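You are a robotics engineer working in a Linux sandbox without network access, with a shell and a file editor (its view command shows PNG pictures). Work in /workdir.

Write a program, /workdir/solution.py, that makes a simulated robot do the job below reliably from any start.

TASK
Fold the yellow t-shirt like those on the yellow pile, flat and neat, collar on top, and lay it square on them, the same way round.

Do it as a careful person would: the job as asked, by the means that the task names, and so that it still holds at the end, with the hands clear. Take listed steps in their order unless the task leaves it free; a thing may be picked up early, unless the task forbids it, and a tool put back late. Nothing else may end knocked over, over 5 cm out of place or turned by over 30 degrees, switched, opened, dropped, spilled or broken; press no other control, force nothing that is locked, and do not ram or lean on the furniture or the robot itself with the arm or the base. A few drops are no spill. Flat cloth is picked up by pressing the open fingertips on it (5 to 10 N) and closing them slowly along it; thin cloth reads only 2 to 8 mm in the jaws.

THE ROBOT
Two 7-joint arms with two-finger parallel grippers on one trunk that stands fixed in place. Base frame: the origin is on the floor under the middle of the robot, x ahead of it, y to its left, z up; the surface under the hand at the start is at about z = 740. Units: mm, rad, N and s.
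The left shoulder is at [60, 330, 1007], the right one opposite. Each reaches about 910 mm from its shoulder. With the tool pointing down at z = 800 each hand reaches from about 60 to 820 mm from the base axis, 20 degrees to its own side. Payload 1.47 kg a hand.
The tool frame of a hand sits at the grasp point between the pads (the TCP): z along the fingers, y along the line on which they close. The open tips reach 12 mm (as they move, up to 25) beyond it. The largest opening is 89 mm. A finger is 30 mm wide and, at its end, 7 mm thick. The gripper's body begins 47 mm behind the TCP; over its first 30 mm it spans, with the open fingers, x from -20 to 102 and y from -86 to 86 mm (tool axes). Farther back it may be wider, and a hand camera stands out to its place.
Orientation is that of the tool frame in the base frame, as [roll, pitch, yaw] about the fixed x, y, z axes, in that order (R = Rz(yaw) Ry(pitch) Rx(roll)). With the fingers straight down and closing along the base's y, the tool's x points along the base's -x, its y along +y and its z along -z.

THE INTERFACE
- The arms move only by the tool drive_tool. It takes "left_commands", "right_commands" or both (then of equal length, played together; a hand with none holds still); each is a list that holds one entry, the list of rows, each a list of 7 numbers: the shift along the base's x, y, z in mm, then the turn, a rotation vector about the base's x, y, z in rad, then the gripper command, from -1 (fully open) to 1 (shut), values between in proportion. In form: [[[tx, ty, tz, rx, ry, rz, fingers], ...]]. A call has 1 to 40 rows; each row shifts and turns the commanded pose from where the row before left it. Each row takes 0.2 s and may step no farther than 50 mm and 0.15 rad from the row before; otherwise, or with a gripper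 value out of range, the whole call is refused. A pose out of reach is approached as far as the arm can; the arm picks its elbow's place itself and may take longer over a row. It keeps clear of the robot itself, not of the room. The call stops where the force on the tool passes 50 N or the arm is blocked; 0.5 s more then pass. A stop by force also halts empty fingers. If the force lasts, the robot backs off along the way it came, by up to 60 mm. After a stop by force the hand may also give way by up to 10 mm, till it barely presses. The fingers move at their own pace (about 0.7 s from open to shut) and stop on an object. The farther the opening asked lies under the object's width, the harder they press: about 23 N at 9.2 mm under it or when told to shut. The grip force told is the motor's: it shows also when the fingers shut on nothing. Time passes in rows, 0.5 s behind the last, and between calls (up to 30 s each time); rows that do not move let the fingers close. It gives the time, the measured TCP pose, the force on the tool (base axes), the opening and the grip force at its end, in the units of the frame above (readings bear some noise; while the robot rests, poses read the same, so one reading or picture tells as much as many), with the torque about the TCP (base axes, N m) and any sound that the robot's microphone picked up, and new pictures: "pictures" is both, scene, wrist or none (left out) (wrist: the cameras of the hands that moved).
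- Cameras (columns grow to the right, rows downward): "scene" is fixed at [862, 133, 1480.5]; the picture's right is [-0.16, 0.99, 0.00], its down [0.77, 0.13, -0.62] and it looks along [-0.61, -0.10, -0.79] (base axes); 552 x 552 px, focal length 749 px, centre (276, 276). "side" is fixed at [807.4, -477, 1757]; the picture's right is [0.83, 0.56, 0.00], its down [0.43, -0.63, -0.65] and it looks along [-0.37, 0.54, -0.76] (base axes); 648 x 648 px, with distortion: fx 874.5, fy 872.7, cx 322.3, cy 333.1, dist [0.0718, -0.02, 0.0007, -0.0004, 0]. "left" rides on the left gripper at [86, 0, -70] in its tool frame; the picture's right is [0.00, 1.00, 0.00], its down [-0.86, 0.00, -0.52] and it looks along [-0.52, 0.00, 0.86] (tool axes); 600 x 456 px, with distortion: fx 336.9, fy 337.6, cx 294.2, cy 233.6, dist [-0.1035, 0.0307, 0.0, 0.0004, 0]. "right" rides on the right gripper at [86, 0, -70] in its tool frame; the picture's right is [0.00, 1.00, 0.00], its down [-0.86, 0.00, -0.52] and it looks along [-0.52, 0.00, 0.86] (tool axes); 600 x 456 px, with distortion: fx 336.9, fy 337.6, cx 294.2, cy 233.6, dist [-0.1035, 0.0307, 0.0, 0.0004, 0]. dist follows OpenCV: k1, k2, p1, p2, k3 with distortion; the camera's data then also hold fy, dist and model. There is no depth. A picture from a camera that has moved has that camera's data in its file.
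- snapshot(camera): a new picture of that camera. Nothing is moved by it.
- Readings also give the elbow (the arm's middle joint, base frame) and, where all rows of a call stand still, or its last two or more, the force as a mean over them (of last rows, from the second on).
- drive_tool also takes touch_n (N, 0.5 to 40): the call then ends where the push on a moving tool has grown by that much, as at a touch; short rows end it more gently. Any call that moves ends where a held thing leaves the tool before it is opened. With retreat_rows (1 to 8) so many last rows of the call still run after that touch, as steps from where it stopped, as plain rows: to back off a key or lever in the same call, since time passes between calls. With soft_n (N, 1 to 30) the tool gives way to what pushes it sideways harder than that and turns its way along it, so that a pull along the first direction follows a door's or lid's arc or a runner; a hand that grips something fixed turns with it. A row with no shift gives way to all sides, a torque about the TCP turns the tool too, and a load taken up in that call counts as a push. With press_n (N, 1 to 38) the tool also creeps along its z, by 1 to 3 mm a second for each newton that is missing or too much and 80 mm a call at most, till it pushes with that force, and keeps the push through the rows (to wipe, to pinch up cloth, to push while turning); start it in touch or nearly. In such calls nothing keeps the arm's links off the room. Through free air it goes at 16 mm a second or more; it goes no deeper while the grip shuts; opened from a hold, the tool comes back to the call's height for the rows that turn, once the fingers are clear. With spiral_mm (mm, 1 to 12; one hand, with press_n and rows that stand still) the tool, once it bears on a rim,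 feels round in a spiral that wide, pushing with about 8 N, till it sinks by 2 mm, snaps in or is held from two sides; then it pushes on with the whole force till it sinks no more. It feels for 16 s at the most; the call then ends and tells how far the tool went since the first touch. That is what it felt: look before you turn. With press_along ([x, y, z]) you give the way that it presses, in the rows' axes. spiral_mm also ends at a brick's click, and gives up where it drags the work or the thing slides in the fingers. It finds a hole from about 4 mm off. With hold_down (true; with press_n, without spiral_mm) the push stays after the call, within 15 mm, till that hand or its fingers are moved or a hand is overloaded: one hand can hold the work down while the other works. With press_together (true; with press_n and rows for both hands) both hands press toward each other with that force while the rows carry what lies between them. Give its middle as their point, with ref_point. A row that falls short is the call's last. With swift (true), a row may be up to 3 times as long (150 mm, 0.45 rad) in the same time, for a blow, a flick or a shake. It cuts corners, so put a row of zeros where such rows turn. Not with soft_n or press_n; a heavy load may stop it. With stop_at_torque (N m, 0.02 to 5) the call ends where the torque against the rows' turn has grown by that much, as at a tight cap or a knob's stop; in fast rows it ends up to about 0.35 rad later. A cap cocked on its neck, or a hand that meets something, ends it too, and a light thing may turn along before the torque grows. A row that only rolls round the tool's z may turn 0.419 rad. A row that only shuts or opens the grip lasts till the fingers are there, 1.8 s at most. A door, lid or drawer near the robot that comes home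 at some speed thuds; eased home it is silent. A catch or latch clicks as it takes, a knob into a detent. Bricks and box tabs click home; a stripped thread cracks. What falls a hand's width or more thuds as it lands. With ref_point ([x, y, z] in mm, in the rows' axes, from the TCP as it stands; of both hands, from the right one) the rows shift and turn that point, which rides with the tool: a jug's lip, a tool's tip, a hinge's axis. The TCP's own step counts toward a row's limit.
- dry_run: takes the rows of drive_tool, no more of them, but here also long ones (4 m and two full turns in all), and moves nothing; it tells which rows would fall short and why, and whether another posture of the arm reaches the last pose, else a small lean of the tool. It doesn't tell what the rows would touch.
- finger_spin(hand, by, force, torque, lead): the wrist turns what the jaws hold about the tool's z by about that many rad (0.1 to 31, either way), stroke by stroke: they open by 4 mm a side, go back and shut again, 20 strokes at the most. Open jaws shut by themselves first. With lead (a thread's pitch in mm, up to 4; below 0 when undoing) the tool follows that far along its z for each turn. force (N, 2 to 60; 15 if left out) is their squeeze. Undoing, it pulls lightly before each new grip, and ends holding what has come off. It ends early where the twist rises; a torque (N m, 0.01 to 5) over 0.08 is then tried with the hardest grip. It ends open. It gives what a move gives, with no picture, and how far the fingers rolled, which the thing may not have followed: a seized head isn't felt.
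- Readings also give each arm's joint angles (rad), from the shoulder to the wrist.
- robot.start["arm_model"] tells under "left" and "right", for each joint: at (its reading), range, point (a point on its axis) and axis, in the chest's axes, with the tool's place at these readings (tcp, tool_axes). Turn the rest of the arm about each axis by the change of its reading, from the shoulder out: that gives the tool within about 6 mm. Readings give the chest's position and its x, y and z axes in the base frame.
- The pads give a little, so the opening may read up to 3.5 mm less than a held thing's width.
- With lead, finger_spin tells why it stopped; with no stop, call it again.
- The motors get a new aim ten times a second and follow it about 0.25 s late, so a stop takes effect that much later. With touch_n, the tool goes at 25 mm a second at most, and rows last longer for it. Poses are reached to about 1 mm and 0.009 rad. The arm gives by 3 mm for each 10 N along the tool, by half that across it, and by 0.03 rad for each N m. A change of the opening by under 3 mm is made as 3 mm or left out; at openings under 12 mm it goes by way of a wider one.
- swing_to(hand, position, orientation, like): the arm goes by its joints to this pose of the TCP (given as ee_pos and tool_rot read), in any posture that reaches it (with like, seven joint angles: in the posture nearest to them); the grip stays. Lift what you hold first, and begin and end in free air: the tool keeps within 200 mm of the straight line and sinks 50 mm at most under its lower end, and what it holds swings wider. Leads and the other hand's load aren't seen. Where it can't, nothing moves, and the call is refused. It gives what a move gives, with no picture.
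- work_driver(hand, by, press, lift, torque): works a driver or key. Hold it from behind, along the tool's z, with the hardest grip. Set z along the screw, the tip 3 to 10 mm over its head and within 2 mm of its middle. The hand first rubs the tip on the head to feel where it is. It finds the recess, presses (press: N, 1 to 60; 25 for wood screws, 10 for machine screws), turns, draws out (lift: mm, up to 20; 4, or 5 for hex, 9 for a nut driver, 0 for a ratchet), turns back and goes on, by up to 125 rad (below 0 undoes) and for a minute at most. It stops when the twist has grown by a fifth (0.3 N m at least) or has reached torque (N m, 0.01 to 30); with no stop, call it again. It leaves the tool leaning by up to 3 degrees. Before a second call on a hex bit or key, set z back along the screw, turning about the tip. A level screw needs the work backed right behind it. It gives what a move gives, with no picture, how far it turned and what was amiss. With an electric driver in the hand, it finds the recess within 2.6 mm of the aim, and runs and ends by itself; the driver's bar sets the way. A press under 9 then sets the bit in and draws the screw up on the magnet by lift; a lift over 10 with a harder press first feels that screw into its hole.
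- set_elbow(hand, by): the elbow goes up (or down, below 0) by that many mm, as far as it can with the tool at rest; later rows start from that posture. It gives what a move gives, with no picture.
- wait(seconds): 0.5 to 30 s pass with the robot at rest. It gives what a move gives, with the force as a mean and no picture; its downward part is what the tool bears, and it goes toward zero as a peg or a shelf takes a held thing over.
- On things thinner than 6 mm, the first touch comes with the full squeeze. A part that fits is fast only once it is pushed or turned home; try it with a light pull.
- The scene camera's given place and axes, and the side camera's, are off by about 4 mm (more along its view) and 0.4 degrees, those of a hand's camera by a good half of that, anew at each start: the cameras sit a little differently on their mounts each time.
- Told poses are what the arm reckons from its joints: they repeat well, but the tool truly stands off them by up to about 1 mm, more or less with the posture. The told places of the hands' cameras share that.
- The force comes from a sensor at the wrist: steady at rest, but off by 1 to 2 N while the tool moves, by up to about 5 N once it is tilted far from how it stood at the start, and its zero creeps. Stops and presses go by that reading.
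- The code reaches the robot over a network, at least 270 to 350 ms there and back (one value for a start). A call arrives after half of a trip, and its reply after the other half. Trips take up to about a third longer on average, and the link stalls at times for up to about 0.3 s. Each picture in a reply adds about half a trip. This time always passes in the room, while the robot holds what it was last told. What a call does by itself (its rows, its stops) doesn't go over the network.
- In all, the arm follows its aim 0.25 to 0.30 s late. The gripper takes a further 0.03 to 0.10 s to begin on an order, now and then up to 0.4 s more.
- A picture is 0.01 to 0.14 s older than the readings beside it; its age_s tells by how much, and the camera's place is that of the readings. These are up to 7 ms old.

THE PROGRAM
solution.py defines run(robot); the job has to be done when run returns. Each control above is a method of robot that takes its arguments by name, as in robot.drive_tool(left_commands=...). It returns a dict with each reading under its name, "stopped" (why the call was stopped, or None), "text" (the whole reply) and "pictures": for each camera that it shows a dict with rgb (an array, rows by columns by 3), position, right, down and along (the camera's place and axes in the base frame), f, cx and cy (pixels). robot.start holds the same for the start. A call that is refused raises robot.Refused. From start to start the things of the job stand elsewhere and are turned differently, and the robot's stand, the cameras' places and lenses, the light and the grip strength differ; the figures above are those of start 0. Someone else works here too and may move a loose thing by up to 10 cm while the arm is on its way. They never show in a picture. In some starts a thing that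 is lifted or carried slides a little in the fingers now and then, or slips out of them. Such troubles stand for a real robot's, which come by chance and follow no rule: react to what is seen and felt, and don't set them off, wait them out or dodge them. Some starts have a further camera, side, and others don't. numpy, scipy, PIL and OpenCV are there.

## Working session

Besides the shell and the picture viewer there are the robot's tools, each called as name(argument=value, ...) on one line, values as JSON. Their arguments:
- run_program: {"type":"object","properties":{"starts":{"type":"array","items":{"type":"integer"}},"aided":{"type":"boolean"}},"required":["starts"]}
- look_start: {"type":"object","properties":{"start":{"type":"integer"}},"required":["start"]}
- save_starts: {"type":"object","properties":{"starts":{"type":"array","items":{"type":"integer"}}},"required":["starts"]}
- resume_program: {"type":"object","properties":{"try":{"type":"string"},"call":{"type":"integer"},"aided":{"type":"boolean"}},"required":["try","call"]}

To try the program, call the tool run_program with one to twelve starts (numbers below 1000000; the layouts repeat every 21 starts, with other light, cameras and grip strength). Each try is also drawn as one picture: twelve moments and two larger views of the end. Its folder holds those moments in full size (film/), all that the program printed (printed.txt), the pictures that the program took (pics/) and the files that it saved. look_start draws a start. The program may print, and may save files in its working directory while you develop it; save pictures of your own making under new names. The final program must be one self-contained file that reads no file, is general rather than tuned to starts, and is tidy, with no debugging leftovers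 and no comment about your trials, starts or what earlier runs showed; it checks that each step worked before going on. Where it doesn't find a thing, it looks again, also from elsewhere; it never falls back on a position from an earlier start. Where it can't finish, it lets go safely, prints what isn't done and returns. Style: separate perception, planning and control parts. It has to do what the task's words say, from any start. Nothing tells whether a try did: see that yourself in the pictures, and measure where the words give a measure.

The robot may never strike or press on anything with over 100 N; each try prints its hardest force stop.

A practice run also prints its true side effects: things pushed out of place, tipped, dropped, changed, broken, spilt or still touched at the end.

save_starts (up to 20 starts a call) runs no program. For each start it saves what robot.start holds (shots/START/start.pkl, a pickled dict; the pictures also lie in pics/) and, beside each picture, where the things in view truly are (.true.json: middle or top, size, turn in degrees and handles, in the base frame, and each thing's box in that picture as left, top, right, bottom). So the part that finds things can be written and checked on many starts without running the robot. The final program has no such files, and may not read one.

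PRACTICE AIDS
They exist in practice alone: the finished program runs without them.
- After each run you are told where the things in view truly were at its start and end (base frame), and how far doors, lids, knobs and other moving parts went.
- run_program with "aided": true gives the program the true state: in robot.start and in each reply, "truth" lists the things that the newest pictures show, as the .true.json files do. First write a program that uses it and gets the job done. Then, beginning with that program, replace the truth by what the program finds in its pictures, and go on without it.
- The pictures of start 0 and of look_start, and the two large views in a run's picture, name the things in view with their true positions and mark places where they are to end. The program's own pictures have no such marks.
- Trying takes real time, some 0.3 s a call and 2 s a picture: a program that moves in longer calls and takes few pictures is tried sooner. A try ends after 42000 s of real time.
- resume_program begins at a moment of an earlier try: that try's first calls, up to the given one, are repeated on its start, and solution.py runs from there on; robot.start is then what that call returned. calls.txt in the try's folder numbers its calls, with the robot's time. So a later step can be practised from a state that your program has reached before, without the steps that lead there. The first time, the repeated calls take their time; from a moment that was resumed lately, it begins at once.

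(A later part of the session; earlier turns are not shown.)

```bash
cd /workdir && cat src/c_plan.py
```

```text
# ======================================================================================
# Planning
# ======================================================================================

SHOULDERS = {"left": 60 + 330j, "right": 60 - 330j}
SHOULDER_HEIGHT = 1007.0 - TABLE_Z
UPPER_ARM, FOREARM, ELBOW_CRANK, WRIST_OFFSET, HAND_LENGTH = 297.7, 351.2, 0.223, 76.0, 271.4
MAST, MAST_RADIUS = -20 + 0j, 100.0
RUB_RADIUS = 80.0  # how far from its middle the pile rubs on the table, on average
WIDE_OPEN = 89.0
FINGERTIP = 24.4  # how far nearly shut fingers reach beyond the TCP
# The hand as balls: x, y, z from the fingertips in tool axes, and radius.
HAND_BALLS = np.array([(0, 18, -19, 16), (0, -18, -19, 16), (0, 0, -55, 30), (0, 55, -95, 32), (0, -55, -95, 32),
                       (84, 0, -100, 32), (0, 0, -130, 48), (0, 0, -200, 45), (0, 0, -280, 55)], float)
RADII = np.concatenate([HAND_BALLS[:, 3], np.full(4, 55.0)])
WALL_RADII = np.concatenate([HAND_BALLS[:, 3] + 20, np.full(4, 130.0)])  # the arm picks its elbow's place itself
ORDERS = ((0, 1), (1, 0))  # which of two grips the left and the right hand take
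UNFOLDABLE = 11.0          # the cost of a site from which the shirt has to be moved again
BEARINGS = np.exp(2j * np.pi * np.arange(24) / 24)


def finger_reach(opening):
    """How far the fingertips reach beyond the TCP at this opening."""
    return np.sqrt(55 ** 2 - (opening / 2 - 9) ** 2) - 30


@dataclass
class Pose:
    """Where a hand's fingertips are and how it is held. Yaw and lean may be arrays."""
    point: complex
    height: float  # of the lowest edge of the fingertips over the table
    yaw: complex   # the side on which the camera stands out; the jaws close across it
    lean: complex  # the way the fingers point off the vertical, and by how many rad

    def axes(self):
        zero = np.zeros(np.shape(self.yaw))
        spin = Rotation.from_rotvec(np.stack([zero, zero, np.angle(self.yaw)], -1))
        tilt = Rotation.from_rotvec(np.stack([np.imag(self.lean), -np.real(self.lean), zero], -1))
        return tilt.as_matrix() @ spin.as_matrix() * [1, -1, -1]

    def tip(self, axes):
        return in_space(self.point, self.height + 13 * np.abs(axes[..., 2, 0]) + 10 * np.abs(axes[..., 2, 1]))


def penalty(value, fine, limit):
    """Zero up to the fine value, one at the limit and infinite beyond it."""
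    share = np.maximum((value - fine) / (limit - fine), 0)
    return np.where(share > 1, np.inf, share ** 2)


def cheapest(ways):
    """Out of ways that begin with their cost."""
    return min(ways, key=lambda way: way[0])


def posture(hand, poses):
    """Balls that fill the arm with its elbow up in each of these poses, and the cost of its joints' strain."""
    axes = poses.axes()
    tip, along = poses.tip(axes), axes[..., 2]
    shoulder = in_space(SHOULDERS[hand], SHOULDER_HEIGHT)
    flange = tip - HAND_LENGTH * along - shoulder
    forearm = normed(flange)
    for _ in range(2):
        aside = normed(forearm - dot(forearm, along) * along)
        wrist = flange - WRIST_OFFSET * aside
        out = normed(wrist)
        stretch = dot(wrist, out)
        up = normed([0, 0, 1] - out[:, 2:] * out)
        ahead = np.clip((stretch ** 2 + UPPER_ARM ** 2 - FOREARM ** 2) / (2 * stretch), -UPPER_ARM, UPPER_ARM)
        elbow = ahead * out + np.sqrt(UPPER_ARM ** 2 - ahead ** 2) * up
        hinge, line = np.cross(up, out), normed(wrist - elbow)
        forearm = np.cos(ELBOW_CRANK) * line + np.sin(ELBOW_CRANK) * np.cross(hinge, line)
    twist, bend, roll = np.arccos(np.clip([dot(np.cross(aside, along), hinge), dot(forearm, along), dot(aside, axes[..., 0])], -1, 1))
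    strain = (0.4 * penalty(stretch, 585, 630) + 0.8 * penalty(-stretch, -290, -185) + 0.4 * penalty(twist, 1.0, 2.1)
              + 0.4 * penalty(-bend, -0.45, -0.1) + 0.6 * penalty(roll, 1.4, 2.5))
    palm = tip[:, None] + np.swapaxes(axes @ HAND_BALLS[:, :3].T, 1, 2)
    arm = shoulder + wrist[:, None] + np.linspace(0, 1, 4)[:, None] * (elbow - wrist)[:, None]
    return np.concatenate([palm, arm], 1), strain[:, 0]


@dataclass
class Hold:
    """Two grips by which the whole shirt is lifted, to be laid down again with the hands leading."""
    grips: np.ndarray      # where they lie on the table, the one on the shirt's +u side (seen from its back) first
    place: complex         # where that one is on the shirt; the other is its mirror image
    lead: complex          # the way the hands go in the shirt's frame
    length: float          # of what hangs below the hands
    footprint: np.ndarray  # points that the shirt covers once it lies
    next_place: complex = None  # where it is taken if it has to be spread again; None if its parts are not known

    @property
    def by_shoulders(self):
        return self.next_place is not None and self.lead == 1j

    def course(self, site, side):
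        """Where the hands are, as (points, height), when they begin and end laying it with the left one on this side."""
        end = dict(zip(HANDS, (site.world(place) for place in both_sides(self.place, side))))
        back = site.turn * self.lead * (self.length + P["extra"])
        return ({hand: point - back for hand, point in end.items()}, self.length + P["start_h"]), (end, P["end"])


@dataclass
class Fold:
    """Grips that are turned over a line, all in the shirt's frame."""
    grips: np.ndarray
    line: complex    # a point of the line
    across: complex  # the way over it
    layers: float    # how thick the cloth lies under the grips when they are over, in mm
    takeup: float    # by how much the grips stop short of their mirror images

    def goals(self):
        goals = self.grips + self.across * (2 * np.real((self.line - self.grips) / self.across) - self.takeup)
        return goals + P["tension"] * unit(goals - goals[::-1])

    def route(self, frame, order):
        """The arcs of the hands."""
        hands, ways = dict(zip(HANDS, order)), self.goals() - self.grips
        return [({hand: frame.world(self.grips[i] + share * ways[i]) for hand, i in hands.items()},
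                 {hand: share * self.layers + rise * abs(ways[i]) for hand, i in hands.items()}, 1)
                for share, rise in ((0.12, 0.2), (0.35, 0.33), (0.6, 0.31), (0.85, 0.16), (1.0, 0.0))]


class Push:
    """An even slide of the pile from one frame to another, by two fingertips at one of its sides. Frames may be arrays."""

    def __init__(self, start, goal):
        self.start, self.angle = start, np.angle(goal.turn / start.turn)
        self.shift = start.local(goal.origin) / self.bent(self.angle)
        self.way = 1j ** np.rint(np.angle(self.shift) / (np.pi / 2))
        half = np.where(np.abs(self.way.real) > 0.5, PILE_HALF, 1j * np.conj(PILE_HALF))
        run = np.maximum(np.real(self.shift / self.way), 1.0)
        drift = np.imag(self.shift / self.way) / run
        aside = -RUB_RADIUS ** 2 * self.angle / run - half.real * drift  # where the force has to act
        self.contact = self.way * (-half.real - 9 + 1j * aside)
        self.cost = 1 + run / 1000 + penalty(np.abs(drift), 0.05, 0.3) + penalty(np.abs(aside) - half.imag, -100, -60)

    @staticmethod
    def bent(angle):
        """The chord of an arc of unit length that turns by this angle."""
        return np.exp(0.5j * angle) * np.sinc(angle / (2 * np.pi))

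    def pile(self, share):
        angle = share * self.angle
        return Frame(self.start.world(share * self.shift * self.bent(angle)), self.start.turn * np.exp(1j * angle))

    def pose(self, hand, share, gap=0.0):
        """The open hand, with its camera away from the pile, after this share of the way."""
        pile = self.pile(share)
        point, yaw = pile.world(self.contact - gap * self.way), -pile.turn * self.way
        lean = unit(point - SHOULDERS[hand]) * np.clip((np.abs(point - SHOULDERS[hand]) - 660) / 400, 0, 0.18)
        return Pose(point, 4 + finger_reach(WIDE_OPEN) - FINGERTIP + 38 * np.abs(np.imag(lean / yaw)), yaw, lean)

    def poses(self, hand, count):
        """From beside the pile to the end of the way, and back off it."""
        return ([self.pose(hand, 0, 35)] + [self.pose(hand, share) for share in np.linspace(0, 1, count)] + [self.pose(hand, 1, 25)])


def both_sides(place, side=1):
    """A place on the shirt and its mirror image, the one on this side first."""
    return np.array([place, mirrored(place)])[::side]


def side_fold(side, corner, sleeve, line=PILE_HALF.real):
    return Fold(np.array([corner, sleeve]), side * line, -side + 0j, P["layers"], P["takeup"])


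def cross_fold(corners):
    return Fold(np.array(corners), -2j * PILE_HALF.imag, 1j, P["layers2"], P["takeup2"])


FOOTPRINT = both_halves(np.array([0, 54, 140 - 45j, 185 - 75j, 215 - 120j, 205 - 195j, 162 - 260j, 160 - 340j, 158 - 426j,
                                  80 - 428j, -428j, 80 - 300j, -210j, 80 - 130j]))
USUAL_HEM, USUAL_SHOULDER, USUAL_SPINE = 140 - 413j, 130 - 55j, 70 - 200j
USUAL_FOLDS = [side_fold(side, side * 145 - 408j, side * 195 - 115j) for side in (1, -1)] + [cross_fold(both_sides(72 - 415j))]
PILE_RIM = resampled(np.append(box(PILE_HALF), PILE_HALF), 51)


def shoulder_hold(grips, arc, inset):
    at = int(arc / STEP)
    place = HALF_SHAPE[at] - 1j * inset * unit(HALF_SHAPE[at + 5] - HALF_SHAPE[at - 5]) + P["slack"] / 2
    return Hold(grips, place, 1j, SHIRT_LENGTH + place.imag, FOOTPRINT, USUAL_HEM)


def hem_hold(grips, inset):
    half, length = min(HEM_HALF - inset - 3, abs(grips[0] - grips[1]) / 2 + 10), SHIRT_LENGTH - inset - 5
    return Hold(grips, half - 1j * length, -1j, length, FOOTPRINT, USUAL_SHOULDER)


def loose_hold(half):
    """The hold of a shirt that hangs from two unknown places, each so far from the middle."""
    length = np.clip(650 - 1.5 * half, 300, 430)
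    outline = np.array([25j, half / 2 + 25j, half + 35 + 25j, half + 10 - 100j, half - 0.6j * length, 120 - 1j * length, -1j * length, 90 - 170j])
    return Hold(None, half + 0j, 1j, length, both_halves(outline))


class Planner:
    """Chooses how the hands are held and where the shirt goes, given the table and the pile."""

    def __init__(self, table, pile):
        self.table, self.pile = table, pile
        self.tried = []  # sites from which the folding did not get done

    # ---- quick guesses, for many places at once

    def off_pile(self, points, height=0.0):
        """Distance of points from the pile; below zero inside it."""
        local = self.pile.local(points)
        over = np.abs(local.real) - PILE_HALF.real - 4, np.abs(local.imag) - PILE_HALF.imag - 4, height - PILE_HEIGHT
        return np.sqrt(sum(np.maximum(part, 0) ** 2 for part in over)) + np.minimum(np.maximum(np.maximum(*over[:2]), over[2]), 0)

    def reach_cost(self, hand, point, height=0.0):
        """How hard it is for a hand to work at these points."""
        distance = np.abs(point - SHOULDERS[hand])
        return (penalty(distance, 690, 860 + 0.08 * min(height, 400)) + penalty(-distance, -390, -280)
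                + penalty(-np.real(point), -300, -225) + penalty(-self.table.off_walls(point), -170, -100))

    def pair_cost(self, left, right, height=0.0):
        """The same for both hands at once; they work best side by side."""
        twist = np.abs(np.angle((left - right) / 1j))
        return self.reach_cost("left", left, height) + self.reach_cost("right", right, height) + penalty(twist, 0.5, 1.95)

    def stroke_cost(self, sites, fold):
        """The same for both ends of a fold at these sites, with the hands that suit best."""
        points = [[sites.world(grip) for grip in grips] for grips in (fold.grips, fold.goals())]
        return np.min([np.max([self.pair_cost(at[i], at[j]) for at in points], 0) for i, j in ORDERS], 0)

    def hold_cost(self, sites, place, side):
        """The same for taking a place and its mirror image, with the left hand on this side."""
        return self.pair_cost(*(sites.world(grip) for grip in both_sides(place, side)))

    def folding_cost(self, sites):
        """How hard it is to fold a shirt at these sites and to take it from there."""
        return self.hold_cost(sites, USUAL_SPINE, 1) + sum(self.stroke_cost(sites, fold) for fold in USUAL_FOLDS)

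    def course_cost(self, hold, sites, side):
        start, end = hold.course(sites, side)
        return self.pair_cost(*start[0].values(), start[1]) + self.pair_cost(*end[0].values())

    def edge_cost(self, points):
        """How badly cloth at these points (last axis) comes near the table's edge."""
        return 1.5 * penalty(-self.table.margin(points).min(-1), -50, 5)

    def pile_cost(self, points):
        """The same for the pile."""
        return 1.5 * penalty(-self.off_pile(points).min(-1), -70, -8)

    def free_spot(self, hand):
        """A place with room for the shirt that both hands reach, and this one with ease."""
        spots = MAP[::10, ::10].ravel()
        room = np.minimum(self.table.margin(spots), self.off_pile(spots))
        shared = sum(np.minimum(self.reach_cost(either, spots), 2) for either in HANDS)
        return spots[np.argmin(self.reach_cost(hand, spots) + shared + 3 * penalty(-room, -240, 0))]

    # ---- how to hold the hands

    def options(self, hand, poses, cost):
        """The best of one hand's possible poses, with their balls and costs."""
        balls, strain = posture(hand, poses)
        points, heights = balls[..., 0] + 1j * balls[..., 1], balls[..., 2] - TABLE_Z
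        by_pile = self.off_pile(points, heights) - RADII
        room = np.min([by_pile, heights - RADII, np.abs(points - MAST) - MAST_RADIUS - RADII, self.table.off_walls(points) - WALL_RADII], 0)
        cost = cost + strain + penalty(-room[:, 2:].min(1), -20, -5) + 0.3 * penalty(-by_pile[:, :2].min(1), -2, 3)
        best = np.argsort(cost)[:30]
        return [Pose(poses.point, poses.height, poses.yaw[i], poses.lean[i]) for i in best], balls[best], cost[best]

    @staticmethod
    def stance(choices):
        """The cost and the best pose for each hand out of its options, with the arms clear of each other."""
        if len(choices) == 1:
            (hand, (poses, _, cost)), = choices.items()
            return cost[0], {hand: poses[0]}
        (lefts, a, cost_a), (rights, b, cost_b) = choices["left"], choices["right"]
        gaps = cdist(a.reshape(-1, 3), b.reshape(-1, 3)).reshape(*a.shape[:2], *b.shape[:2]) - RADII[:, None, None] - RADII
        cost = cost_a[:, None] + cost_b + penalty(-gaps.min((1, 3)), -60, -22)
        i, j = np.unravel_index(np.argmin(cost), cost.shape)
        return cost[i, j], {"left": lefts[i], "right": rights[j]}

    def pinch(self, points, ridges, height=0.0, askew=1.3):
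        """The cost and the stance of pinching up pleats, with the cameras on the sides that the ridges point to."""
        turns, tilts = (a.ravel() for a in np.meshgrid(BEARINGS[np.abs(np.angle(BEARINGS)) < askew + 0.1],
                                                       [-0.2, 0.0, 0.2, 0.35, 0.5, 0.65, 0.8]))
        cost = (turns.imag / 0.7) ** 2 + ((tilts - 0.3) / 0.9) ** 2
        return self.stance({hand: self.options(hand, Pose(point, height, ridges[hand] * turns, ridges[hand] * turns * tilts),
                                               cost + 0.5 * penalty(-self.table.margin(point), -35, -14))
                            for hand, point in points.items()})

    def carry(self, stance, route, most=np.inf):
        """The cost and the stances of a route of (points, height, turn of the held cloth); gives up over the most cost."""
        leans = np.append(0, np.outer([0.15, 0.3, 0.5, 0.7, 0.9, 1.1, 1.3], BEARINGS))
        twists, shifts = (a.ravel() for a in np.meshgrid(np.exp(0.3j * np.arange(-3, 4)), np.arange(-1, len(leans))))
        square = {hand: pose.yaw for hand, pose in stance.items()}
        stances, worst = [], 0.0
        for points, heights, turn in route:
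            choices = {}
            for hand, point in points.items():
                height = heights[hand] if isinstance(heights, dict) else heights
                square[hand] *= turn
                yaw, kept = square[hand] * twists, stance[hand].lean * turn
                lean = np.where(shifts < 0, kept, leans[shifts])
                cost = (0.8 * np.angle(twists) ** 2 + 0.3 * np.abs(yaw - stance[hand].yaw * turn) ** 2 + 0.6 * np.abs(lean - kept) ** 2
                        + np.abs(lean) ** 2 * 8 / (20 + height) + 2 * np.minimum(np.real(lean / yaw), 0) ** 2)
                near = cost < 2.5
                choices[hand] = self.options(hand, Pose(point, height, yaw[near], lean[near]), cost[near])
            cost, stance = self.stance(choices)
            if cost >= most:
                return np.inf, []
            stances.append(stance)
            worst = max(worst, cost)
        return worst, stances

    def handle(self, points, ridge, route, **pinching):
        """The cost and the stances of pinching at these points and carrying the cloth along a route."""
        starts = [self.pinch(points, {hand: sense * ridge for hand, sense in zip(points, senses)}, **pinching)
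                  for senses in product((1, -1), repeat=len(points))]
        best = np.inf, []
        for cost, stance in sorted(starts, key=lambda way: way[0]):
            if cost + 0.2 < best[0]:
                worst, stances = self.carry(stance, route, (best[0] - cost) / 0.7)
                best = cheapest([best, (cost + 0.7 * worst, [stance] + stances)])
        return best

    # ---- spreading

    def reachable(self, hold, side, step):
        """The sites on the table at which the hands can lay the held shirt, and what that costs."""
        sites = frame_grid(np.arange(self.table.front + 10, 930, step), np.arange(-600, 720, step), np.radians(np.arange(0, 360, step / 2)))
        cost = self.course_cost(hold, sites, side)
        sites, cost = sites[np.isfinite(cost)], cost[np.isfinite(cost)]
        cost += self.edge_cost(sites[:, None].world(hold.footprint))
        return sites[np.isfinite(cost)], cost[np.isfinite(cost)]

    def outlook(self, hold, sites, face):
        """How hard it is to go on from these sites; the face is 1 if the shirt's back is up and -1 if its front is."""
        if hold.next_place is None:
            middle = sites.world(hold.footprint.mean())
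            return 2 * sum(np.minimum(self.reach_cost(hand, middle), 3) + penalty(np.abs(middle - SHOULDERS[hand]), 500, 1500)
                           for hand in HANDS)
        again = np.minimum(self.hold_cost(sites, hold.next_place, face), 3 + self.hold_cost(sites, hold.next_place, -face))
        again = np.minimum(again, 6)
        if not hold.by_shoulders:
            return again
        folding = self.folding_cost(sites) + sum(0.7 * sites.is_near(site, 130, 0.3) for site in self.tried) if face == 1 else np.inf
        return np.minimum(folding + 0.3 * again, UNFOLDABLE + again)

    def sites(self, hold, side, order):
        """Different sites for laying the held shirt, as (cost, site, side, order)."""
        sites, cost = self.reachable(hold, side, 15)
        cost += self.pile_cost(sites[:, None].world(hold.footprint)) + self.outlook(hold, sites, side if order == ORDERS[0] else -side)
        for _ in range(14):
            if np.isfinite(cost).any():
                site = sites[np.argmin(cost)]
                yield cost.min(), site, side, order
                cost[sites.is_near(site, 130, 0.3)] = np.inf

    def rise(self, points, span, height):
        """A route that lifts what both hands hold until it hangs free over the table."""
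        middle = (points["left"] + points["right"]) / 2
        middle = np.clip(middle.real, max(440, self.table.front + 100), 560) + 1j * np.clip(middle.imag, -100, 100)
        middle = middle.real + 1j * min(middle.imag, self.table.walls[1] - 400)
        top = {"left": middle + 0.5j * span, "right": middle - 0.5j * span}
        return [(points, 120.0, 1)] + glide((points, 120.0), (top, height))

    @staticmethod
    def laying(hold, site, side, now):
        """The routes from (points, height) to where laying begins, and from there to its end."""
        start, end = hold.course(site, side)
        return glide(now, (start[0], max(now[1], start[1]))) + [(*start, 1)], glide(start, end)

    def spreading(self, hold):
        """The cost of lifting the shirt by a hold and laying it down, with the site and the stances.

        The stances come as the pinch, the way through the air and the way down on to the table.
        """
        taking = {order: self.pair_cost(*hold.grips[list(order)]) for order in ORDERS}
        choices = [(cost + taking[order], *rest) for order in ORDERS if np.isfinite(taking[order])
                   for side in (1, -1) for cost, *rest in self.sites(hold, side, order)]
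        best = np.inf, None, None, None, None
        for cost, site, side, order in sorted(choices, key=lambda choice: choice[0]):
            if cost + 1.5 < best[0]:
                points = dict(zip(HANDS, hold.grips[list(order)]))
                rise = self.rise(points, 2 * hold.place.real, hold.length + 70)
                approach, descent = self.laying(hold, site, side, rise[-1][:2])
                effort, stances = self.handle(points, unit(points["left"] - points["right"]), rise + approach + descent)
                if stances and hold.by_shoulders:
                    effort += min(0.5 * sum(self.fold(fold, site)[0] for fold in USUAL_FOLDS), 8) if cost < UNFOLDABLE else 3
                if stances:
                    best = cheapest([best, (cost + effort, site, stances[0], stances[1:-len(descent)], stances[-len(descent):])])
        return best

    def spreading_held(self, hold, stance):
        """The same for a shirt that hangs from the hands already."""
        now = {hand: pose.point for hand, pose in stance.items()}, stance["left"].height
        best = np.inf, None, None, None
        for cost, site, side, _ in sorted((way for side in (1, -1) for way in self.sites(hold, side, ORDERS[0])), key=lambda way: way[0]):
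            if cost + 0.2 < best[0]:
                approach, descent = self.laying(hold, site, side, now)
                effort, stances = self.carry(stance, approach + descent)
                best = cheapest([best, (cost + effort, site, stances[:len(approach)], stances[len(approach):])])
        return best

    # ---- folding

    def fold(self, fold, frame):
        """The cost of a fold and its stances from the pinch on."""
        return cheapest(self.handle(dict(zip(HANDS, frame.world(fold.grips[list(order)]))), 1j * frame.turn * fold.across,
                                    fold.route(frame, order)) for order in ORDERS)

    # ---- laying it on the pile

    def landing(self, grips, length):
        """Where the hands are, as (points, height), when the hanging packet meets the pile, and when it lies."""
        over = {hand: self.pile.world(-grip.real + 1j * (length / 2 + P["over"])) for hand, grip in zip(HANDS, grips)}
        goals = {hand: point - 1j * self.pile.turn * length for hand, point in over.items()}
        return (over, PILE_HEIGHT + length + 10), (goals, PILE_HEIGHT + P["spine_h"])

    def descent(self, grips, length):
        (over, high), end = self.landing(grips, length)
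        return glide((over, high - 25), end, 80.0)

    def delivery(self, frame, grips, length):
        """The cost and the stances of lifting the folded shirt by its spine and laying it face up on the pile.

        The stances come as the pinch, the way through the air and the way down on to the pile.
        """
        points = dict(zip(HANDS, frame.world(grips)))
        over, descent = self.landing(grips, length)[0], self.descent(grips, length)
        lifted = {hand: point + 0.6j * frame.turn * length for hand, point in points.items()}, over[1]
        lift = [(points, 40.0, 1)] + glide((points, 40.0), lifted, 250.0)
        cost, stances = self.handle(points, frame.turn, lift + glide(lifted, over) + descent, askew=0.55)
        return cost, stances[:1], stances[1:-len(descent)], stances[-len(descent):]

    # ---- sliding the pile

    def landing_cost(self, piles):
        """How hard it is to lay the packet on the pile at these places."""
        ends = Planner(self.table, piles).landing(both_sides(USUAL_SPINE), PACKET_LENGTH)
        return np.minimum(3 * np.max([self.pair_cost(*points.values(), height) for points, height in ends], 0), UNFOLDABLE)

    def room_cost(self, piles):
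        """How hard it is to spread, fold and deliver the shirt with the pile at these places."""
        hold = shoulder_hold(None, P["arc"], P["fold_inset"])
        sites, cost = self.reachable(hold, 1, 20)
        cost += self.folding_cost(sites)
        good = np.flatnonzero(cost < min(cost.min() + 4, UNFOLDABLE))
        good = good[np.argsort(cost[good])[np.unique(np.geomspace(1, len(good), 400).astype(int)) - 1]] if len(good) else good
        covered = sites[good][:, None].world(hold.footprint)
        room = [np.min(cost[good] + Planner(self.table, piles[i]).pile_cost(covered), initial=2 * UNFOLDABLE) for i in range(len(piles.turn))]
        return room + 0.3 * self.landing_cost(piles)

    def pusher_cost(self, push, hand, cloth=None):
        """How hard a push is for this hand."""
        costs = []
        for pose in push.poses(hand, 4):
            out = pose.point - SHOULDERS[hand]
            cost = (penalty(np.abs(out), 660, 750) + self.reach_cost(hand, pose.point) + penalty(np.abs(np.angle(pose.yaw / out)), 1.6, 2.4)
                    + penalty(-self.table.margin(pose.point), 0, 40))
            costs.append(cost + (0 if cloth is None else np.clip((cloth.depth(pose.point) + 50) / 25, 0, 4)))
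        return np.max(costs, 0)

    def push_cost(self, start, goals, cloth=None):
        """How hard it is to slide the pile to these goals, keeping it on the table and off the shirt."""
        push = Push(start, goals)
        cost = push.cost + np.min([self.pusher_cost(push, hand, cloth) for hand in HANDS], 0)
        rims = np.concatenate([push.pile(share)[:, None].world(PILE_RIM) for share in (0.25, 0.5, 0.75, 1.0)], -1)
        cost += penalty(-self.table.margin(rims).min(-1), -30, 0)
        return cost if cloth is None else cost + penalty(cloth.depth(rims).max(-1), -50, -5)

    def push(self, wish, home, cloth):
        """The hand and the push that serve a wish, a cost for places of the pile, best; or None if it may stay.

        The pile goes only where one more push brings it home again.
        """
        near = frame_grid(*2 * [np.arange(-420, 421, 20)], np.arange(-8, 9) * 0.15)
        goals = Frame(home.world(near.origin), home.turn * near.turn)
        goals = goals[np.isfinite(Push(self.pile, goals).cost)]
        cost = self.push_cost(self.pile, goals, cloth) + np.where(goals.is_near(home, 25, 0.2), 0, self.push_cost(goals, home))
        goals, cost = goals[np.isfinite(cost)], 0.6 * cost[np.isfinite(cost)]
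        cost = np.append(cost, 0) + wish(Frame(np.append(goals.origin, self.pile.origin), np.append(goals.turn, self.pile.turn)))
        note("wish", len(cost), float(cost[-1]), float(cost.min()))
        if np.argmin(cost) == len(cost) - 1:
            return None
        push = Push(self.pile, goals[np.argmin(cost)])
        return min(HANDS, key=lambda hand: self.pusher_cost(push, hand, cloth)), push


def glide(start, end, step=150.0):
    """A route from one (points, height) to another; what two hands hold turns with them and is not stretched."""
    (a, low), (b, high) = start, end
    middles = [np.mean(list(points.values())) for points in (a, b)]
    growth, angle = 1.0, 0.0
    if len(a) == 2:
        spans = [(points["left"] - points["right"]) / 1j for points in (a, b)]
        growth, angle = abs(spans[1] / spans[0]), np.angle(spans[1]) - np.angle(spans[0])
    count = int(np.ceil(max(np.hypot(abs(middles[1] - middles[0]), high - low) / step, abs(angle) / 0.5, 1)))
    route = []
    for share in np.arange(1, count + 1) / count:
        frame = Frame(middles[0] + share * (middles[1] - middles[0]), np.exp(1j * angle * share) * (1 + share * (growth - 1)))
        route.append(({hand: frame.world(point - middles[0]) for hand, point in a.items()},
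                      low + share * (high - low), np.exp(1j * angle / count)))
    return route


def look_pose(hand, target, height):
    """The pose that holds a hand's camera this high, as nearly over the target as it can."""
    offset = target - SHOULDERS[hand]
    out = np.clip(abs(offset), 430, 640)
    pose = Pose(0j, 0.0, unit(offset), unit(offset) * (0.34 + np.arctan2(abs(offset) - out, height)))
    axes = pose.axes()
    tip = in_space(SHOULDERS[hand] + unit(offset) * out, height) - axes @ [86, 0, -70 - FINGERTIP]
    return Pose(tip[0] + 1j * tip[1], tip[2] - pose.tip(axes)[2], pose.yaw, pose.lean)


def looking_hand(table, target, height):
    """The hand that looks down on a target best."""
    def cost(hand):
        pose = look_pose(hand, target, height)
        balls, _ = posture(hand, replace(pose, yaw=np.array([pose.yaw]), lean=np.array([pose.lean])))
        room = np.min(table.off_walls(1j * balls[..., 1]) - WALL_RADII)
        return abs(abs(target - SHOULDERS[hand]) - 540) + 4 * max(10 - room, 0)
    return min(HANDS, key=cost)


def rest_pose(hand):
    """A pose from which a hand neither hides the table nor hinders the other one."""
    return Pose(SHOULDERS[hand] + 300, 380.0, 1 + 0j, 0.1 + 0j)
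```

```bash
cd /workdir && cat src/b_see.py
```

```text
# ======================================================================================
# Perception
# ======================================================================================

CELL = 2.0
MAP_CORNER = 100 - 1000j
MAP_SHAPE = (550, 1000)
MAP = MAP_CORNER + CELL * (np.arange(MAP_SHAPE[0])[:, None] + 1j * np.arange(MAP_SHAPE[1]))
STEP = 2.0  # spacing of the points of an outline


def cells(z):
    """Row and column of the map for points on the table."""
    z = (z - MAP_CORNER) / CELL
    return (np.clip(np.rint(np.real(z)).astype(int), 0, MAP_SHAPE[0] - 1),
            np.clip(np.rint(np.imag(z)).astype(int), 0, MAP_SHAPE[1] - 1))


def hull_mask(points):
    mask = np.zeros(MAP_SHAPE, np.uint8)
    corners = np.stack(cells(points)[::-1], -1).astype(np.int32)
    return cv2.fillConvexPoly(mask, cv2.convexHull(corners), 1) > 0


def morphed(mask, operation, size):
    shape = cv2.getStructuringElement(cv2.MORPH_ELLIPSE, (size, size))
    return cv2.morphologyEx(mask.astype(np.uint8), operation, shape) > 0


def depth_in(mask):
    """How far each cell lies inside the mask, in mm; below zero outside it."""
    inner = cv2.distanceTransform(mask.astype(np.uint8), cv2.DIST_L2, 5)
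    outer = cv2.distanceTransform((~mask).astype(np.uint8), cv2.DIST_L2, 5)
    return CELL * np.where(mask, inner - 0.5, 0.5 - outer)


def smoothed(values, mask, width):
    """A blur of the values that takes in only those within the mask."""
    return mask * cv2.GaussianBlur(values * mask, (0, 0), width) / np.maximum(cv2.GaussianBlur(1.0 * mask, (0, 0), width), 1e-3)


def blobs(mask, least_area):
    """Connected parts of a mask, the largest first."""
    count, labels, stats, _ = cv2.connectedComponentsWithStats(mask.astype(np.uint8))
    areas = stats[1:, cv2.CC_STAT_AREA] * CELL ** 2
    return [labels == i + 1 for i in np.argsort(-areas) if areas[i] >= least_area]


class Photo:
    """A hand camera's picture, which can be laid out on the map at any height over the table."""

    def __init__(self, picture, tcp, axes, opening):
        self.picture = picture
        self.eye = np.asarray(picture["position"], float)
        self.rgb = cv2.GaussianBlur(picture["rgb"].astype(np.float32), (0, 0), 0.7)
        self.clear = np.ones(self.rgb.shape[:2], np.uint8)
        tip = finger_reach(opening) + 3
        for side in (-1, 1):
            finger = [(x, side * (opening / 2 + y), z) for x in (-18, 18)
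                      for y, z in ((-4, tip), (12, tip), (-4, -55), (48, -55), (48, -30))]
            outline = cv2.convexHull(self.pixels(tcp + np.array(finger) @ axes.T).astype(np.int32))
            cv2.fillConvexPoly(self.clear, outline, 0)

    def pixels(self, points):
        p = self.picture
        ray = points - self.eye
        depth = np.maximum(ray @ p["along"], 1.0)
        x = np.clip(ray @ p["right"] / depth, -1.4, 1.4)
        y = np.clip(ray @ p["down"] / depth, -1.4, 1.4)
        k1, k2, p1, p2, k3 = p.get("dist", np.zeros(5))
        r2 = x * x + y * y
        gain = 1 + r2 * (k1 + r2 * (k2 + r2 * k3))
        column = p["f"] * (x * gain + 2 * p1 * x * y + p2 * (r2 + 2 * x * x)) + p["cx"]
        row = p.get("fy", p["f"]) * (y * gain + p1 * (r2 + 2 * y * y) + 2 * p2 * x * y) + p["cy"]
        return np.stack([column, row], -1).astype(np.float32)

    def top_view(self, height):
        at = self.pixels(in_space(MAP, height))
        return TopView(cv2.remap(self.rgb, at, None, cv2.INTER_LINEAR, borderMode=cv2.BORDER_REPLICATE),
                       cv2.remap(self.clear, at, None, cv2.INTER_NEAREST) > 0)

    def hidden_by(self, corners, height):
        """The part of the table that a block with these corners covers or hides."""
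        foot = self.eye[0] + 1j * self.eye[1]
        above = self.eye[2] - TABLE_Z
        return hull_mask(np.concatenate([corners, foot + (corners - foot) * above / (above - height)]))


class TopView:
    """Colours on the map, sorted into yellow cloth, red print and blue table."""

    def __init__(self, rgb, seen):
        self.rgb, self.seen = rgb, seen
        r, g, b = np.moveaxis(rgb, -1, 0) + 1.0
        self.warmth = (r - b) / (r + b)
        warm = seen & (self.warmth > 0.15) & (r > 45)
        green = g / r
        yellowish = warm & (green > 0.72) & (green < 1.1)
        usual = np.median(green[yellowish]) if yellowish.sum() > 2000 else 0.85
        self.yellow = warm & (green > 0.82 * usual) & (green < 1.1)
        self.red = warm & (green < 0.74 * usual)
        self.blue = seen & (self.warmth < -0.05) & (b > g) & (b > 45)


class Table:
    """The part of the table top that has been seen so far."""

    def __init__(self):
        self.top = np.zeros(MAP_SHAPE, bool)
        self.margins = np.zeros(MAP_SHAPE)
        self.front = 0.0
        self.walls = -500.0, 500.0  # as far as is known, the room may end there

    def add(self, view):
        for part in blobs(morphed(view.blue, cv2.MORPH_OPEN, 11), 60000)[:1]:
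            self.top = hull_mask(MAP[morphed(self.top | part, cv2.MORPH_GRADIENT, 3) & (self.top | part)])
            self.margins = depth_in(self.top)
            points = MAP[self.top]
            self.front = points.real.min()
            self.walls = min(points.imag.min(), self.walls[0]), max(points.imag.max(), self.walls[1])

    def off_walls(self, points):
        return np.minimum(np.imag(points) - self.walls[0], self.walls[1] - np.imag(points))

    def margin(self, points):
        """How far points lie inside the table's edge."""
        return self.margins[cells(points)]


def find_piles(photo, table, height=PILE_HEIGHT):
    """Frames of all that looks like a folded shirt at this height: a whole bow on a rectangle of cloth."""
    view = photo.top_view(height)
    found = []
    for bow in blobs(morphed(view.red & table.top, cv2.MORPH_CLOSE, 3), 0.7 * BOW_AREA):
        points = MAP[bow]
        if len(points) * CELL ** 2 > 1.35 * BOW_AREA or not view.seen[morphed(bow, cv2.MORPH_DILATE, 5)].all():
            continue
        across = np.sqrt(unit(np.mean((points - points.mean()) ** 2)))
        frames = [Frame(points.mean() - turn * BOW_PLACE, turn) for turn in (across, -across)]
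        lettering = (np.arange(-50, 51, 2)[:, None] + 1j * np.arange(-76, -52, 2)).ravel()
        if not all(view.seen[cells(frame.world(lettering))].mean() > 0.9 for frame in frames):
            continue
        frame = min(frames, key=lambda f: np.percentile(view.warmth[cells(f.world(lettering))], 15))
        rim = np.append(box(PILE_HALF), PILE_HALF)
        inside, outside = (cells(frame.world(resampled(rim * scale, 4))) for scale in (0.75, 1.35))
        if view.blue[inside].mean() < 0.03 and view.yellow[outside].mean() < 0.45:
            found.append(frame)
    return found


def overhang(photo, table, pile, allowed):
    """The area of the cloth on the pile that reaches farther than allowed beyond the pile's edges."""
    yellow = morphed(photo.top_view(0).yellow & table.top, cv2.MORPH_OPEN, 3)
    room = photo.hidden_by(pile.world(box(PILE_HALF + allowed * (1 + 1j))), PILE_HEIGHT + PACKET_HEIGHT)
    return sum((part & ~room).sum() * CELL ** 2 for part in blobs(yellow, 6000) if (part & room).any())


@dataclass
class Form:
    """A shirt that lies square, flat or on its way to being folded."""
    frame: Frame
    length: float
    folded: dict  # for each side (1 or -1) that is folded in, how far its fold lies from the middle line

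    @property
    def doubled(self):
        return self.length < 0.75 * SHIRT_LENGTH


class Cloth:
    """The loose shirt as it lies on the table, from one or more pictures."""

    def __init__(self, photos, table, pile):
        cloth, red, known, behind_pile = (np.zeros(MAP_SHAPE, bool) for _ in range(4))
        light = np.zeros(MAP_SHAPE)
        self.pile_corners = pile.world(box(PILE_HALF + 12 + 12j))
        self.on_table = table.margins > 12
        for photo in photos:
            view = photo.top_view(4.0)
            hidden = photo.hidden_by(self.pile_corners, PILE_HEIGHT)
            new = view.seen & ~hidden & ~known
            cloth |= new & view.yellow
            red |= new & view.red & self.on_table
            light[new] = np.log(view.rgb[new].sum(-1) + 1) - np.log(np.median(view.rgb[view.yellow].sum(-1)) if view.yellow.any() else 1)
            known |= new
            behind_pile |= hidden
        parts = blobs(morphed(cloth & (table.margins > -40), cv2.MORPH_OPEN, 3), 6000)
        parts = [part for part in parts if table.top[part].mean() > 0.4]
        self.found = bool(parts)
        if not self.found:
            return
        self.mask = ndimage.binary_fill_holes(morphed(parts[0] | (red & hull_mask(MAP[parts[0]])), cv2.MORPH_CLOSE, 3))
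        self.depths = depth_in(self.mask)
        self.area = self.mask.sum() * CELL ** 2
        self.middle = MAP[self.mask].mean()
        self.face_up = (red & self.mask).sum() * CELL ** 2 > 100
        self.unseen = MAP[morphed(self.mask, cv2.MORPH_DILATE, 5) & ~known & ~behind_pile]
        self.creases = MAP[np.abs(smoothed(light, self.depths > 6, 2) - smoothed(light, self.depths > 6, 8)) > 0.05]
        self.outline = self.traced()
        self.tree = cKDTree(pairs(self.outline))

    # ---- the outline

    def traced(self):
        """The outline, clockwise as seen from above."""
        contours, _ = cv2.findContours(self.mask.astype(np.uint8), cv2.RETR_EXTERNAL, cv2.CHAIN_APPROX_NONE)
        columns, rows = max(contours, key=len)[:, 0].T
        line = ndimage.gaussian_filter1d(MAP[rows, columns], 1.0, mode="wrap")
        if np.sum(np.imag(np.conj(line) * np.roll(line, -1))) > 0:
            line = line[::-1]
        line = line + 0.5j * CELL * unit(np.roll(line, -1) - np.roll(line, 1))
        return resampled(np.append(line, line[0]), STEP)

    def depth(self, points):
        """How far points lie inside the outline."""
        return self.depths[cells(points)]

    def nearest(self, points):
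        """Indices of the outline's points that are nearest to these."""
        return self.tree.query(pairs(points))[1]

    def onward(self, index, run):
        """The index of the outline's point so many mm farther clockwise."""
        return (index + np.rint(np.divide(run, STEP)).astype(int)) % len(self.outline)

    def along(self, index, run=0.0):
        """The outline's point so many mm clockwise from the one with this index."""
        return self.outline[self.onward(index, run)]

    def inward(self, index, span=16.0):
        """The direction into the cloth at a point of the outline."""
        return -1j * unit(self.along(index, span) - self.along(index, -span))

    def tips(self, least_bend=0.7):
        """Indices of the corners that stand out of the outline."""
        index = np.arange(len(self.outline))
        before, after = self.outline - self.along(index, -36), self.along(index, 36) - self.outline
        bend = -np.angle(after / before)
        peaks = bend == ndimage.maximum_filter1d(bend, 25, mode="wrap")
        return index[peaks & (bend > least_bend)]

    def edge(self, frame, side, levels):
        """How far the cloth reaches to one side of a frame at these values of v."""
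        local = frame.local(self.outline)
        near = np.abs(local.imag - np.asarray(levels)[..., None]) < 3
        return np.where(near, side * local.real, 0).max(-1)

    def end(self, frame, across):
        """The lowest v that the cloth reaches at these values of u."""
        return -self.edge(Frame(frame.origin, -1j * frame.turn), 1, across)

    # ---- the shirt's parts

    def settle(self, shape, frame):
        """Move a frame so that its shape lies on the outline; gives the misfit and the frame."""
        for _ in range(20):
            index = self.nearest(frame.world(shape))
            gaps = np.abs(self.along(index) - frame.world(shape))
            frame = best_frame(shape, self.along(index), 1 / (1 + (gaps / 6) ** 2))
        askew = np.angle(-1j * frame.turn * (shape[6:] - shape[:-6]) / self.inward(index[3:-3], 6))
        return float(np.sqrt(np.mean(gaps ** 2) + np.mean((10 * askew) ** 2))), frame

    def matches(self, shape, most):
        """Frames that lay a stretch of the shirt's upper outline on this one, as (misfit, frame); the best first."""
        runs = self.along(np.arange(len(self.outline))[:, None], STEP * np.arange(len(shape)))
        frames = best_frame(shape, runs)
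        rough = np.abs(frames[:, None].world(shape) - runs).mean(1)
        dips = np.flatnonzero(rough == ndimage.minimum_filter1d(rough, 15, mode="wrap"))
        fits = [self.settle(shape, frames[i]) for i in dips[np.argsort(rough[dips])[:8]]]
        return sorted((fit for fit in fits if fit[0] < most and self.depth(fit[1].world(CHEST)).min() > 0), key=lambda fit: fit[0])

    def shoulders(self, arc, hem):
        """Indices of the outline's points that lie so far along the upper edge to the right and left of the neck, or None.

        The neck is found by the collar, which may be gathered, or else by a shoulder with its sleeve.
        """
        def doubt(frame):
            if hem is None:
                return 0.0
            return -0.8 if abs(frame.origin - np.mean(hem) - 1j * SHIRT_LENGTH * unit(hem[0] - hem[1])) < 60 else 0.8

        for shapes in (COLLAR_SHAPES, SHOULDER_SHAPES):
            fits = [(misfit + doubt(frame), frame, gathered) for shape, gathered in shapes for misfit, frame in self.matches(shape, 4.2)]
            misfit, frame, gathered = min(fits, key=lambda fit: fit[0], default=(np.inf, None, 0))
            if misfit < 3.4:
                return self.onward(self.nearest(frame.world(HALF_SHAPE[0])), np.array([1, -1]) * (arc - gathered))
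        return None

    def hem(self, other_than=()):
        """The hem's corners, right and left as seen with the collar upward, if the hem lies out in the open."""
        found = []
        tips = [tip for tip in self.tips() if all(abs(self.along(tip) - point) > 70 for point in other_than)]
        for first, second in product(tips, tips):
            right, left = self.along(first), self.along(second)
            run = STEP * ((second - first) % len(self.outline))
            if not 1.65 * HEM_HALF < abs(right - left) < 2.15 * HEM_HALF or run > 1.2 * abs(right - left):
                continue
            frame = Frame((right + left) / 2, unit(right - left))
            edge = frame.local(self.along(first, np.arange(0, run, 10))).imag
            up = np.arange(40, 170, 20)
            sides = np.append(frame.local(self.along(first, -up)), mirrored(frame.local(self.along(second, up))))
            misfit = max(np.abs(edge).max(), 0.7 * np.abs(sides.real - abs(right - left) / 2).max())
            if misfit < 26 and sides.imag.min() > 15:
                found.append((misfit, right, left))
        return min(found, key=lambda hem: hem[0])[1:] if found else None

    # ---- how far the folding has come

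    def form(self, meant):
        """The shirt's form, or None if it does not lie square.

        A fold looks like a tuck under the shirt, so only the folds of the form that was meant count.
        """
        if meant is None:
            forms = [self.flat_form(collar) for _, collar in self.matches(COLLAR_SHAPE, 2.8)]
        else:
            collars = [collar for _, collar in self.matches(COLLAR_SHAPE, 4.0) if collar.is_near(meant.frame, 120, 0.4)]
            forms = [self.folded_form(frame, meant.folded) for frame in collars + [meant.frame]]
        return next((form for form in forms if form is not None), None)

    def length(self, frame):
        return -np.median(self.end(frame, np.arange(-60, 61, 15)))

    def lies_open(self, frame, side):
        """Whether one side of the trunk is spread out."""
        trunk = side * TRUNK_SIDE.real + 1j * TRUNK_SIDE.imag
        return self.depth(frame.world(trunk)).min() > -10 and self.edge(frame, side, [-280, -330, -380]).max() < HEM_HALF + 25

    def flat_form(self, collar):
        hem = self.hem()
        if hem is None:
            return None
        frame = Frame(collar.origin, -1j * unit(collar.origin - np.mean(hem)))
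        length = self.length(frame)
        askew = np.abs(np.angle(np.array([collar.turn, hem[0] - hem[1]]) / frame.turn)).max()
        width = sum(self.edge(frame, side, np.arange(-240, 15 - SHIRT_LENGTH, -20)) for side in (1, -1)).min()
        waviness = np.ptp(self.end(frame, np.arange(-130, 131, 10)))
        creases = frame.local(self.creases)
        creased = np.sum((np.abs(creases.real) < 125) & (creases.imag < -45) & (creases.imag > 30 - length)) * CELL ** 2
        note("flat", float(askew), float(length), float(width), float(waviness), float(creased))
        if (askew < 0.12 and abs(length - SHIRT_LENGTH) < 16 and width > 2 * HEM_HALF - 14 and waviness < 15
                and (creased < 3300 or self.face_up) and all(self.lies_open(frame, side) for side in (1, -1))):
            return Form(frame, length, {})
        return None

    def folded_form(self, frame, sides):
        length = self.length(frame)
        if abs(length - SHIRT_LENGTH) > 26 and (len(sides) < 2 or abs(length - PACKET_LENGTH) > 24):
            return None
        levels = np.linspace(-55, 30 - length, 15)
        slopes = {}
        for side in sides:
            reach = self.edge(frame, side, levels)
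            slope, offset = np.polyfit(levels, reach, 1)
            if np.abs(offset + slope * levels - reach).max() < 11 and abs(slope) < 0.15 and abs(reach[:4].mean() - PILE_HALF.real) < 22:
                slopes[side] = -side * slope
        if slopes:
            frame = Frame(frame.origin, frame.turn * np.exp(1j * np.mean(list(slopes.values()))))
        if not all(self.lies_open(frame, side) for side in {1, -1} - set(slopes)):
            return None
        return Form(frame, length, {side: self.edge(frame, side, levels).mean() for side in slopes})

    # ---- where to take hold

    def inner_points(self):
        """Places all round the cloth, a little inside its edge."""
        index = np.arange(0, len(self.outline), max(len(self.outline) // 10, 1))
        return self.along(index) + 25 * self.inward(index)

    def corner_grip(self, frame, side, inset):
        """A place so far (u + iv) inside a lower corner, in the frame."""
        local = frame.local(self.outline)
        local = local[local.imag < local.imag.min() + 90]
        corner = local[np.argmax(side * local.real - local.imag)]
        reach = self.edge(frame, side, corner.imag + max(inset.imag, 18))
        return side * (reach - inset.real) + 1j * (self.end(frame, corner.real - side * max(inset.real, 18)) + inset.imag)

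    def sleeve_grip(self, frame, side, inset):
        """A place so far inside the outer end of a sleeve's upper edge, in the frame."""
        local = frame.local(self.outline)
        index = np.argmax(side * local.real + P["sleeve"] * local.imag - 1e3 * ~self.on_table[cells(self.outline)])
        return frame.local(self.along(index) + inset * self.inward(index))

    def still_at(self, photo, point):
        """Whether a closer picture shows the cloth about this point where it was."""
        view = photo.top_view(4.0)
        near = (np.abs(MAP - point) < 110) & self.on_table & ~photo.hidden_by(self.pile_corners, PILE_HEIGHT)
        changed = (view.blue & (self.depths > 14)) | (view.yellow & (self.depths < -26))
        return (near & changed).sum() * CELL ** 2 < 900


def both_halves(half):
    """A stretch of outline from the right half of it, which begins on the shirt's middle line."""
    return np.concatenate([mirrored(half[:0:-1]), half])


HALF_SHAPE = resampled(HALF_SHIRT, STEP)
COLLAR_SHAPE = both_halves(HALF_SHAPE[:43])
# Shapes by which the neck is found, each with the length of edge that is gathered up on either side of its middle.
COLLAR_SHAPES = [(both_halves(HALF_SHAPE[lost:43 + lost // 2] - HALF_SHAPE[lost].real), STEP * lost) for lost in (0, 4, 8)]
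SHOULDER_SHAPES = [(HALF_SHAPE[12:185], 0.0), (mirrored(HALF_SHAPE[184:11:-1]), 0.0)]
CHEST = both_halves(np.array([-190j, 50 - 170j, 60 - 110j, 55 - 60j]))
TRUNK_SIDE = np.array([-15j, 50 - 3j, 90 - 21j, 120 - 38j, 138 - 80j, 142 - 170j, 140 - 250j, 138 - 330j, 130 - 395j])
```

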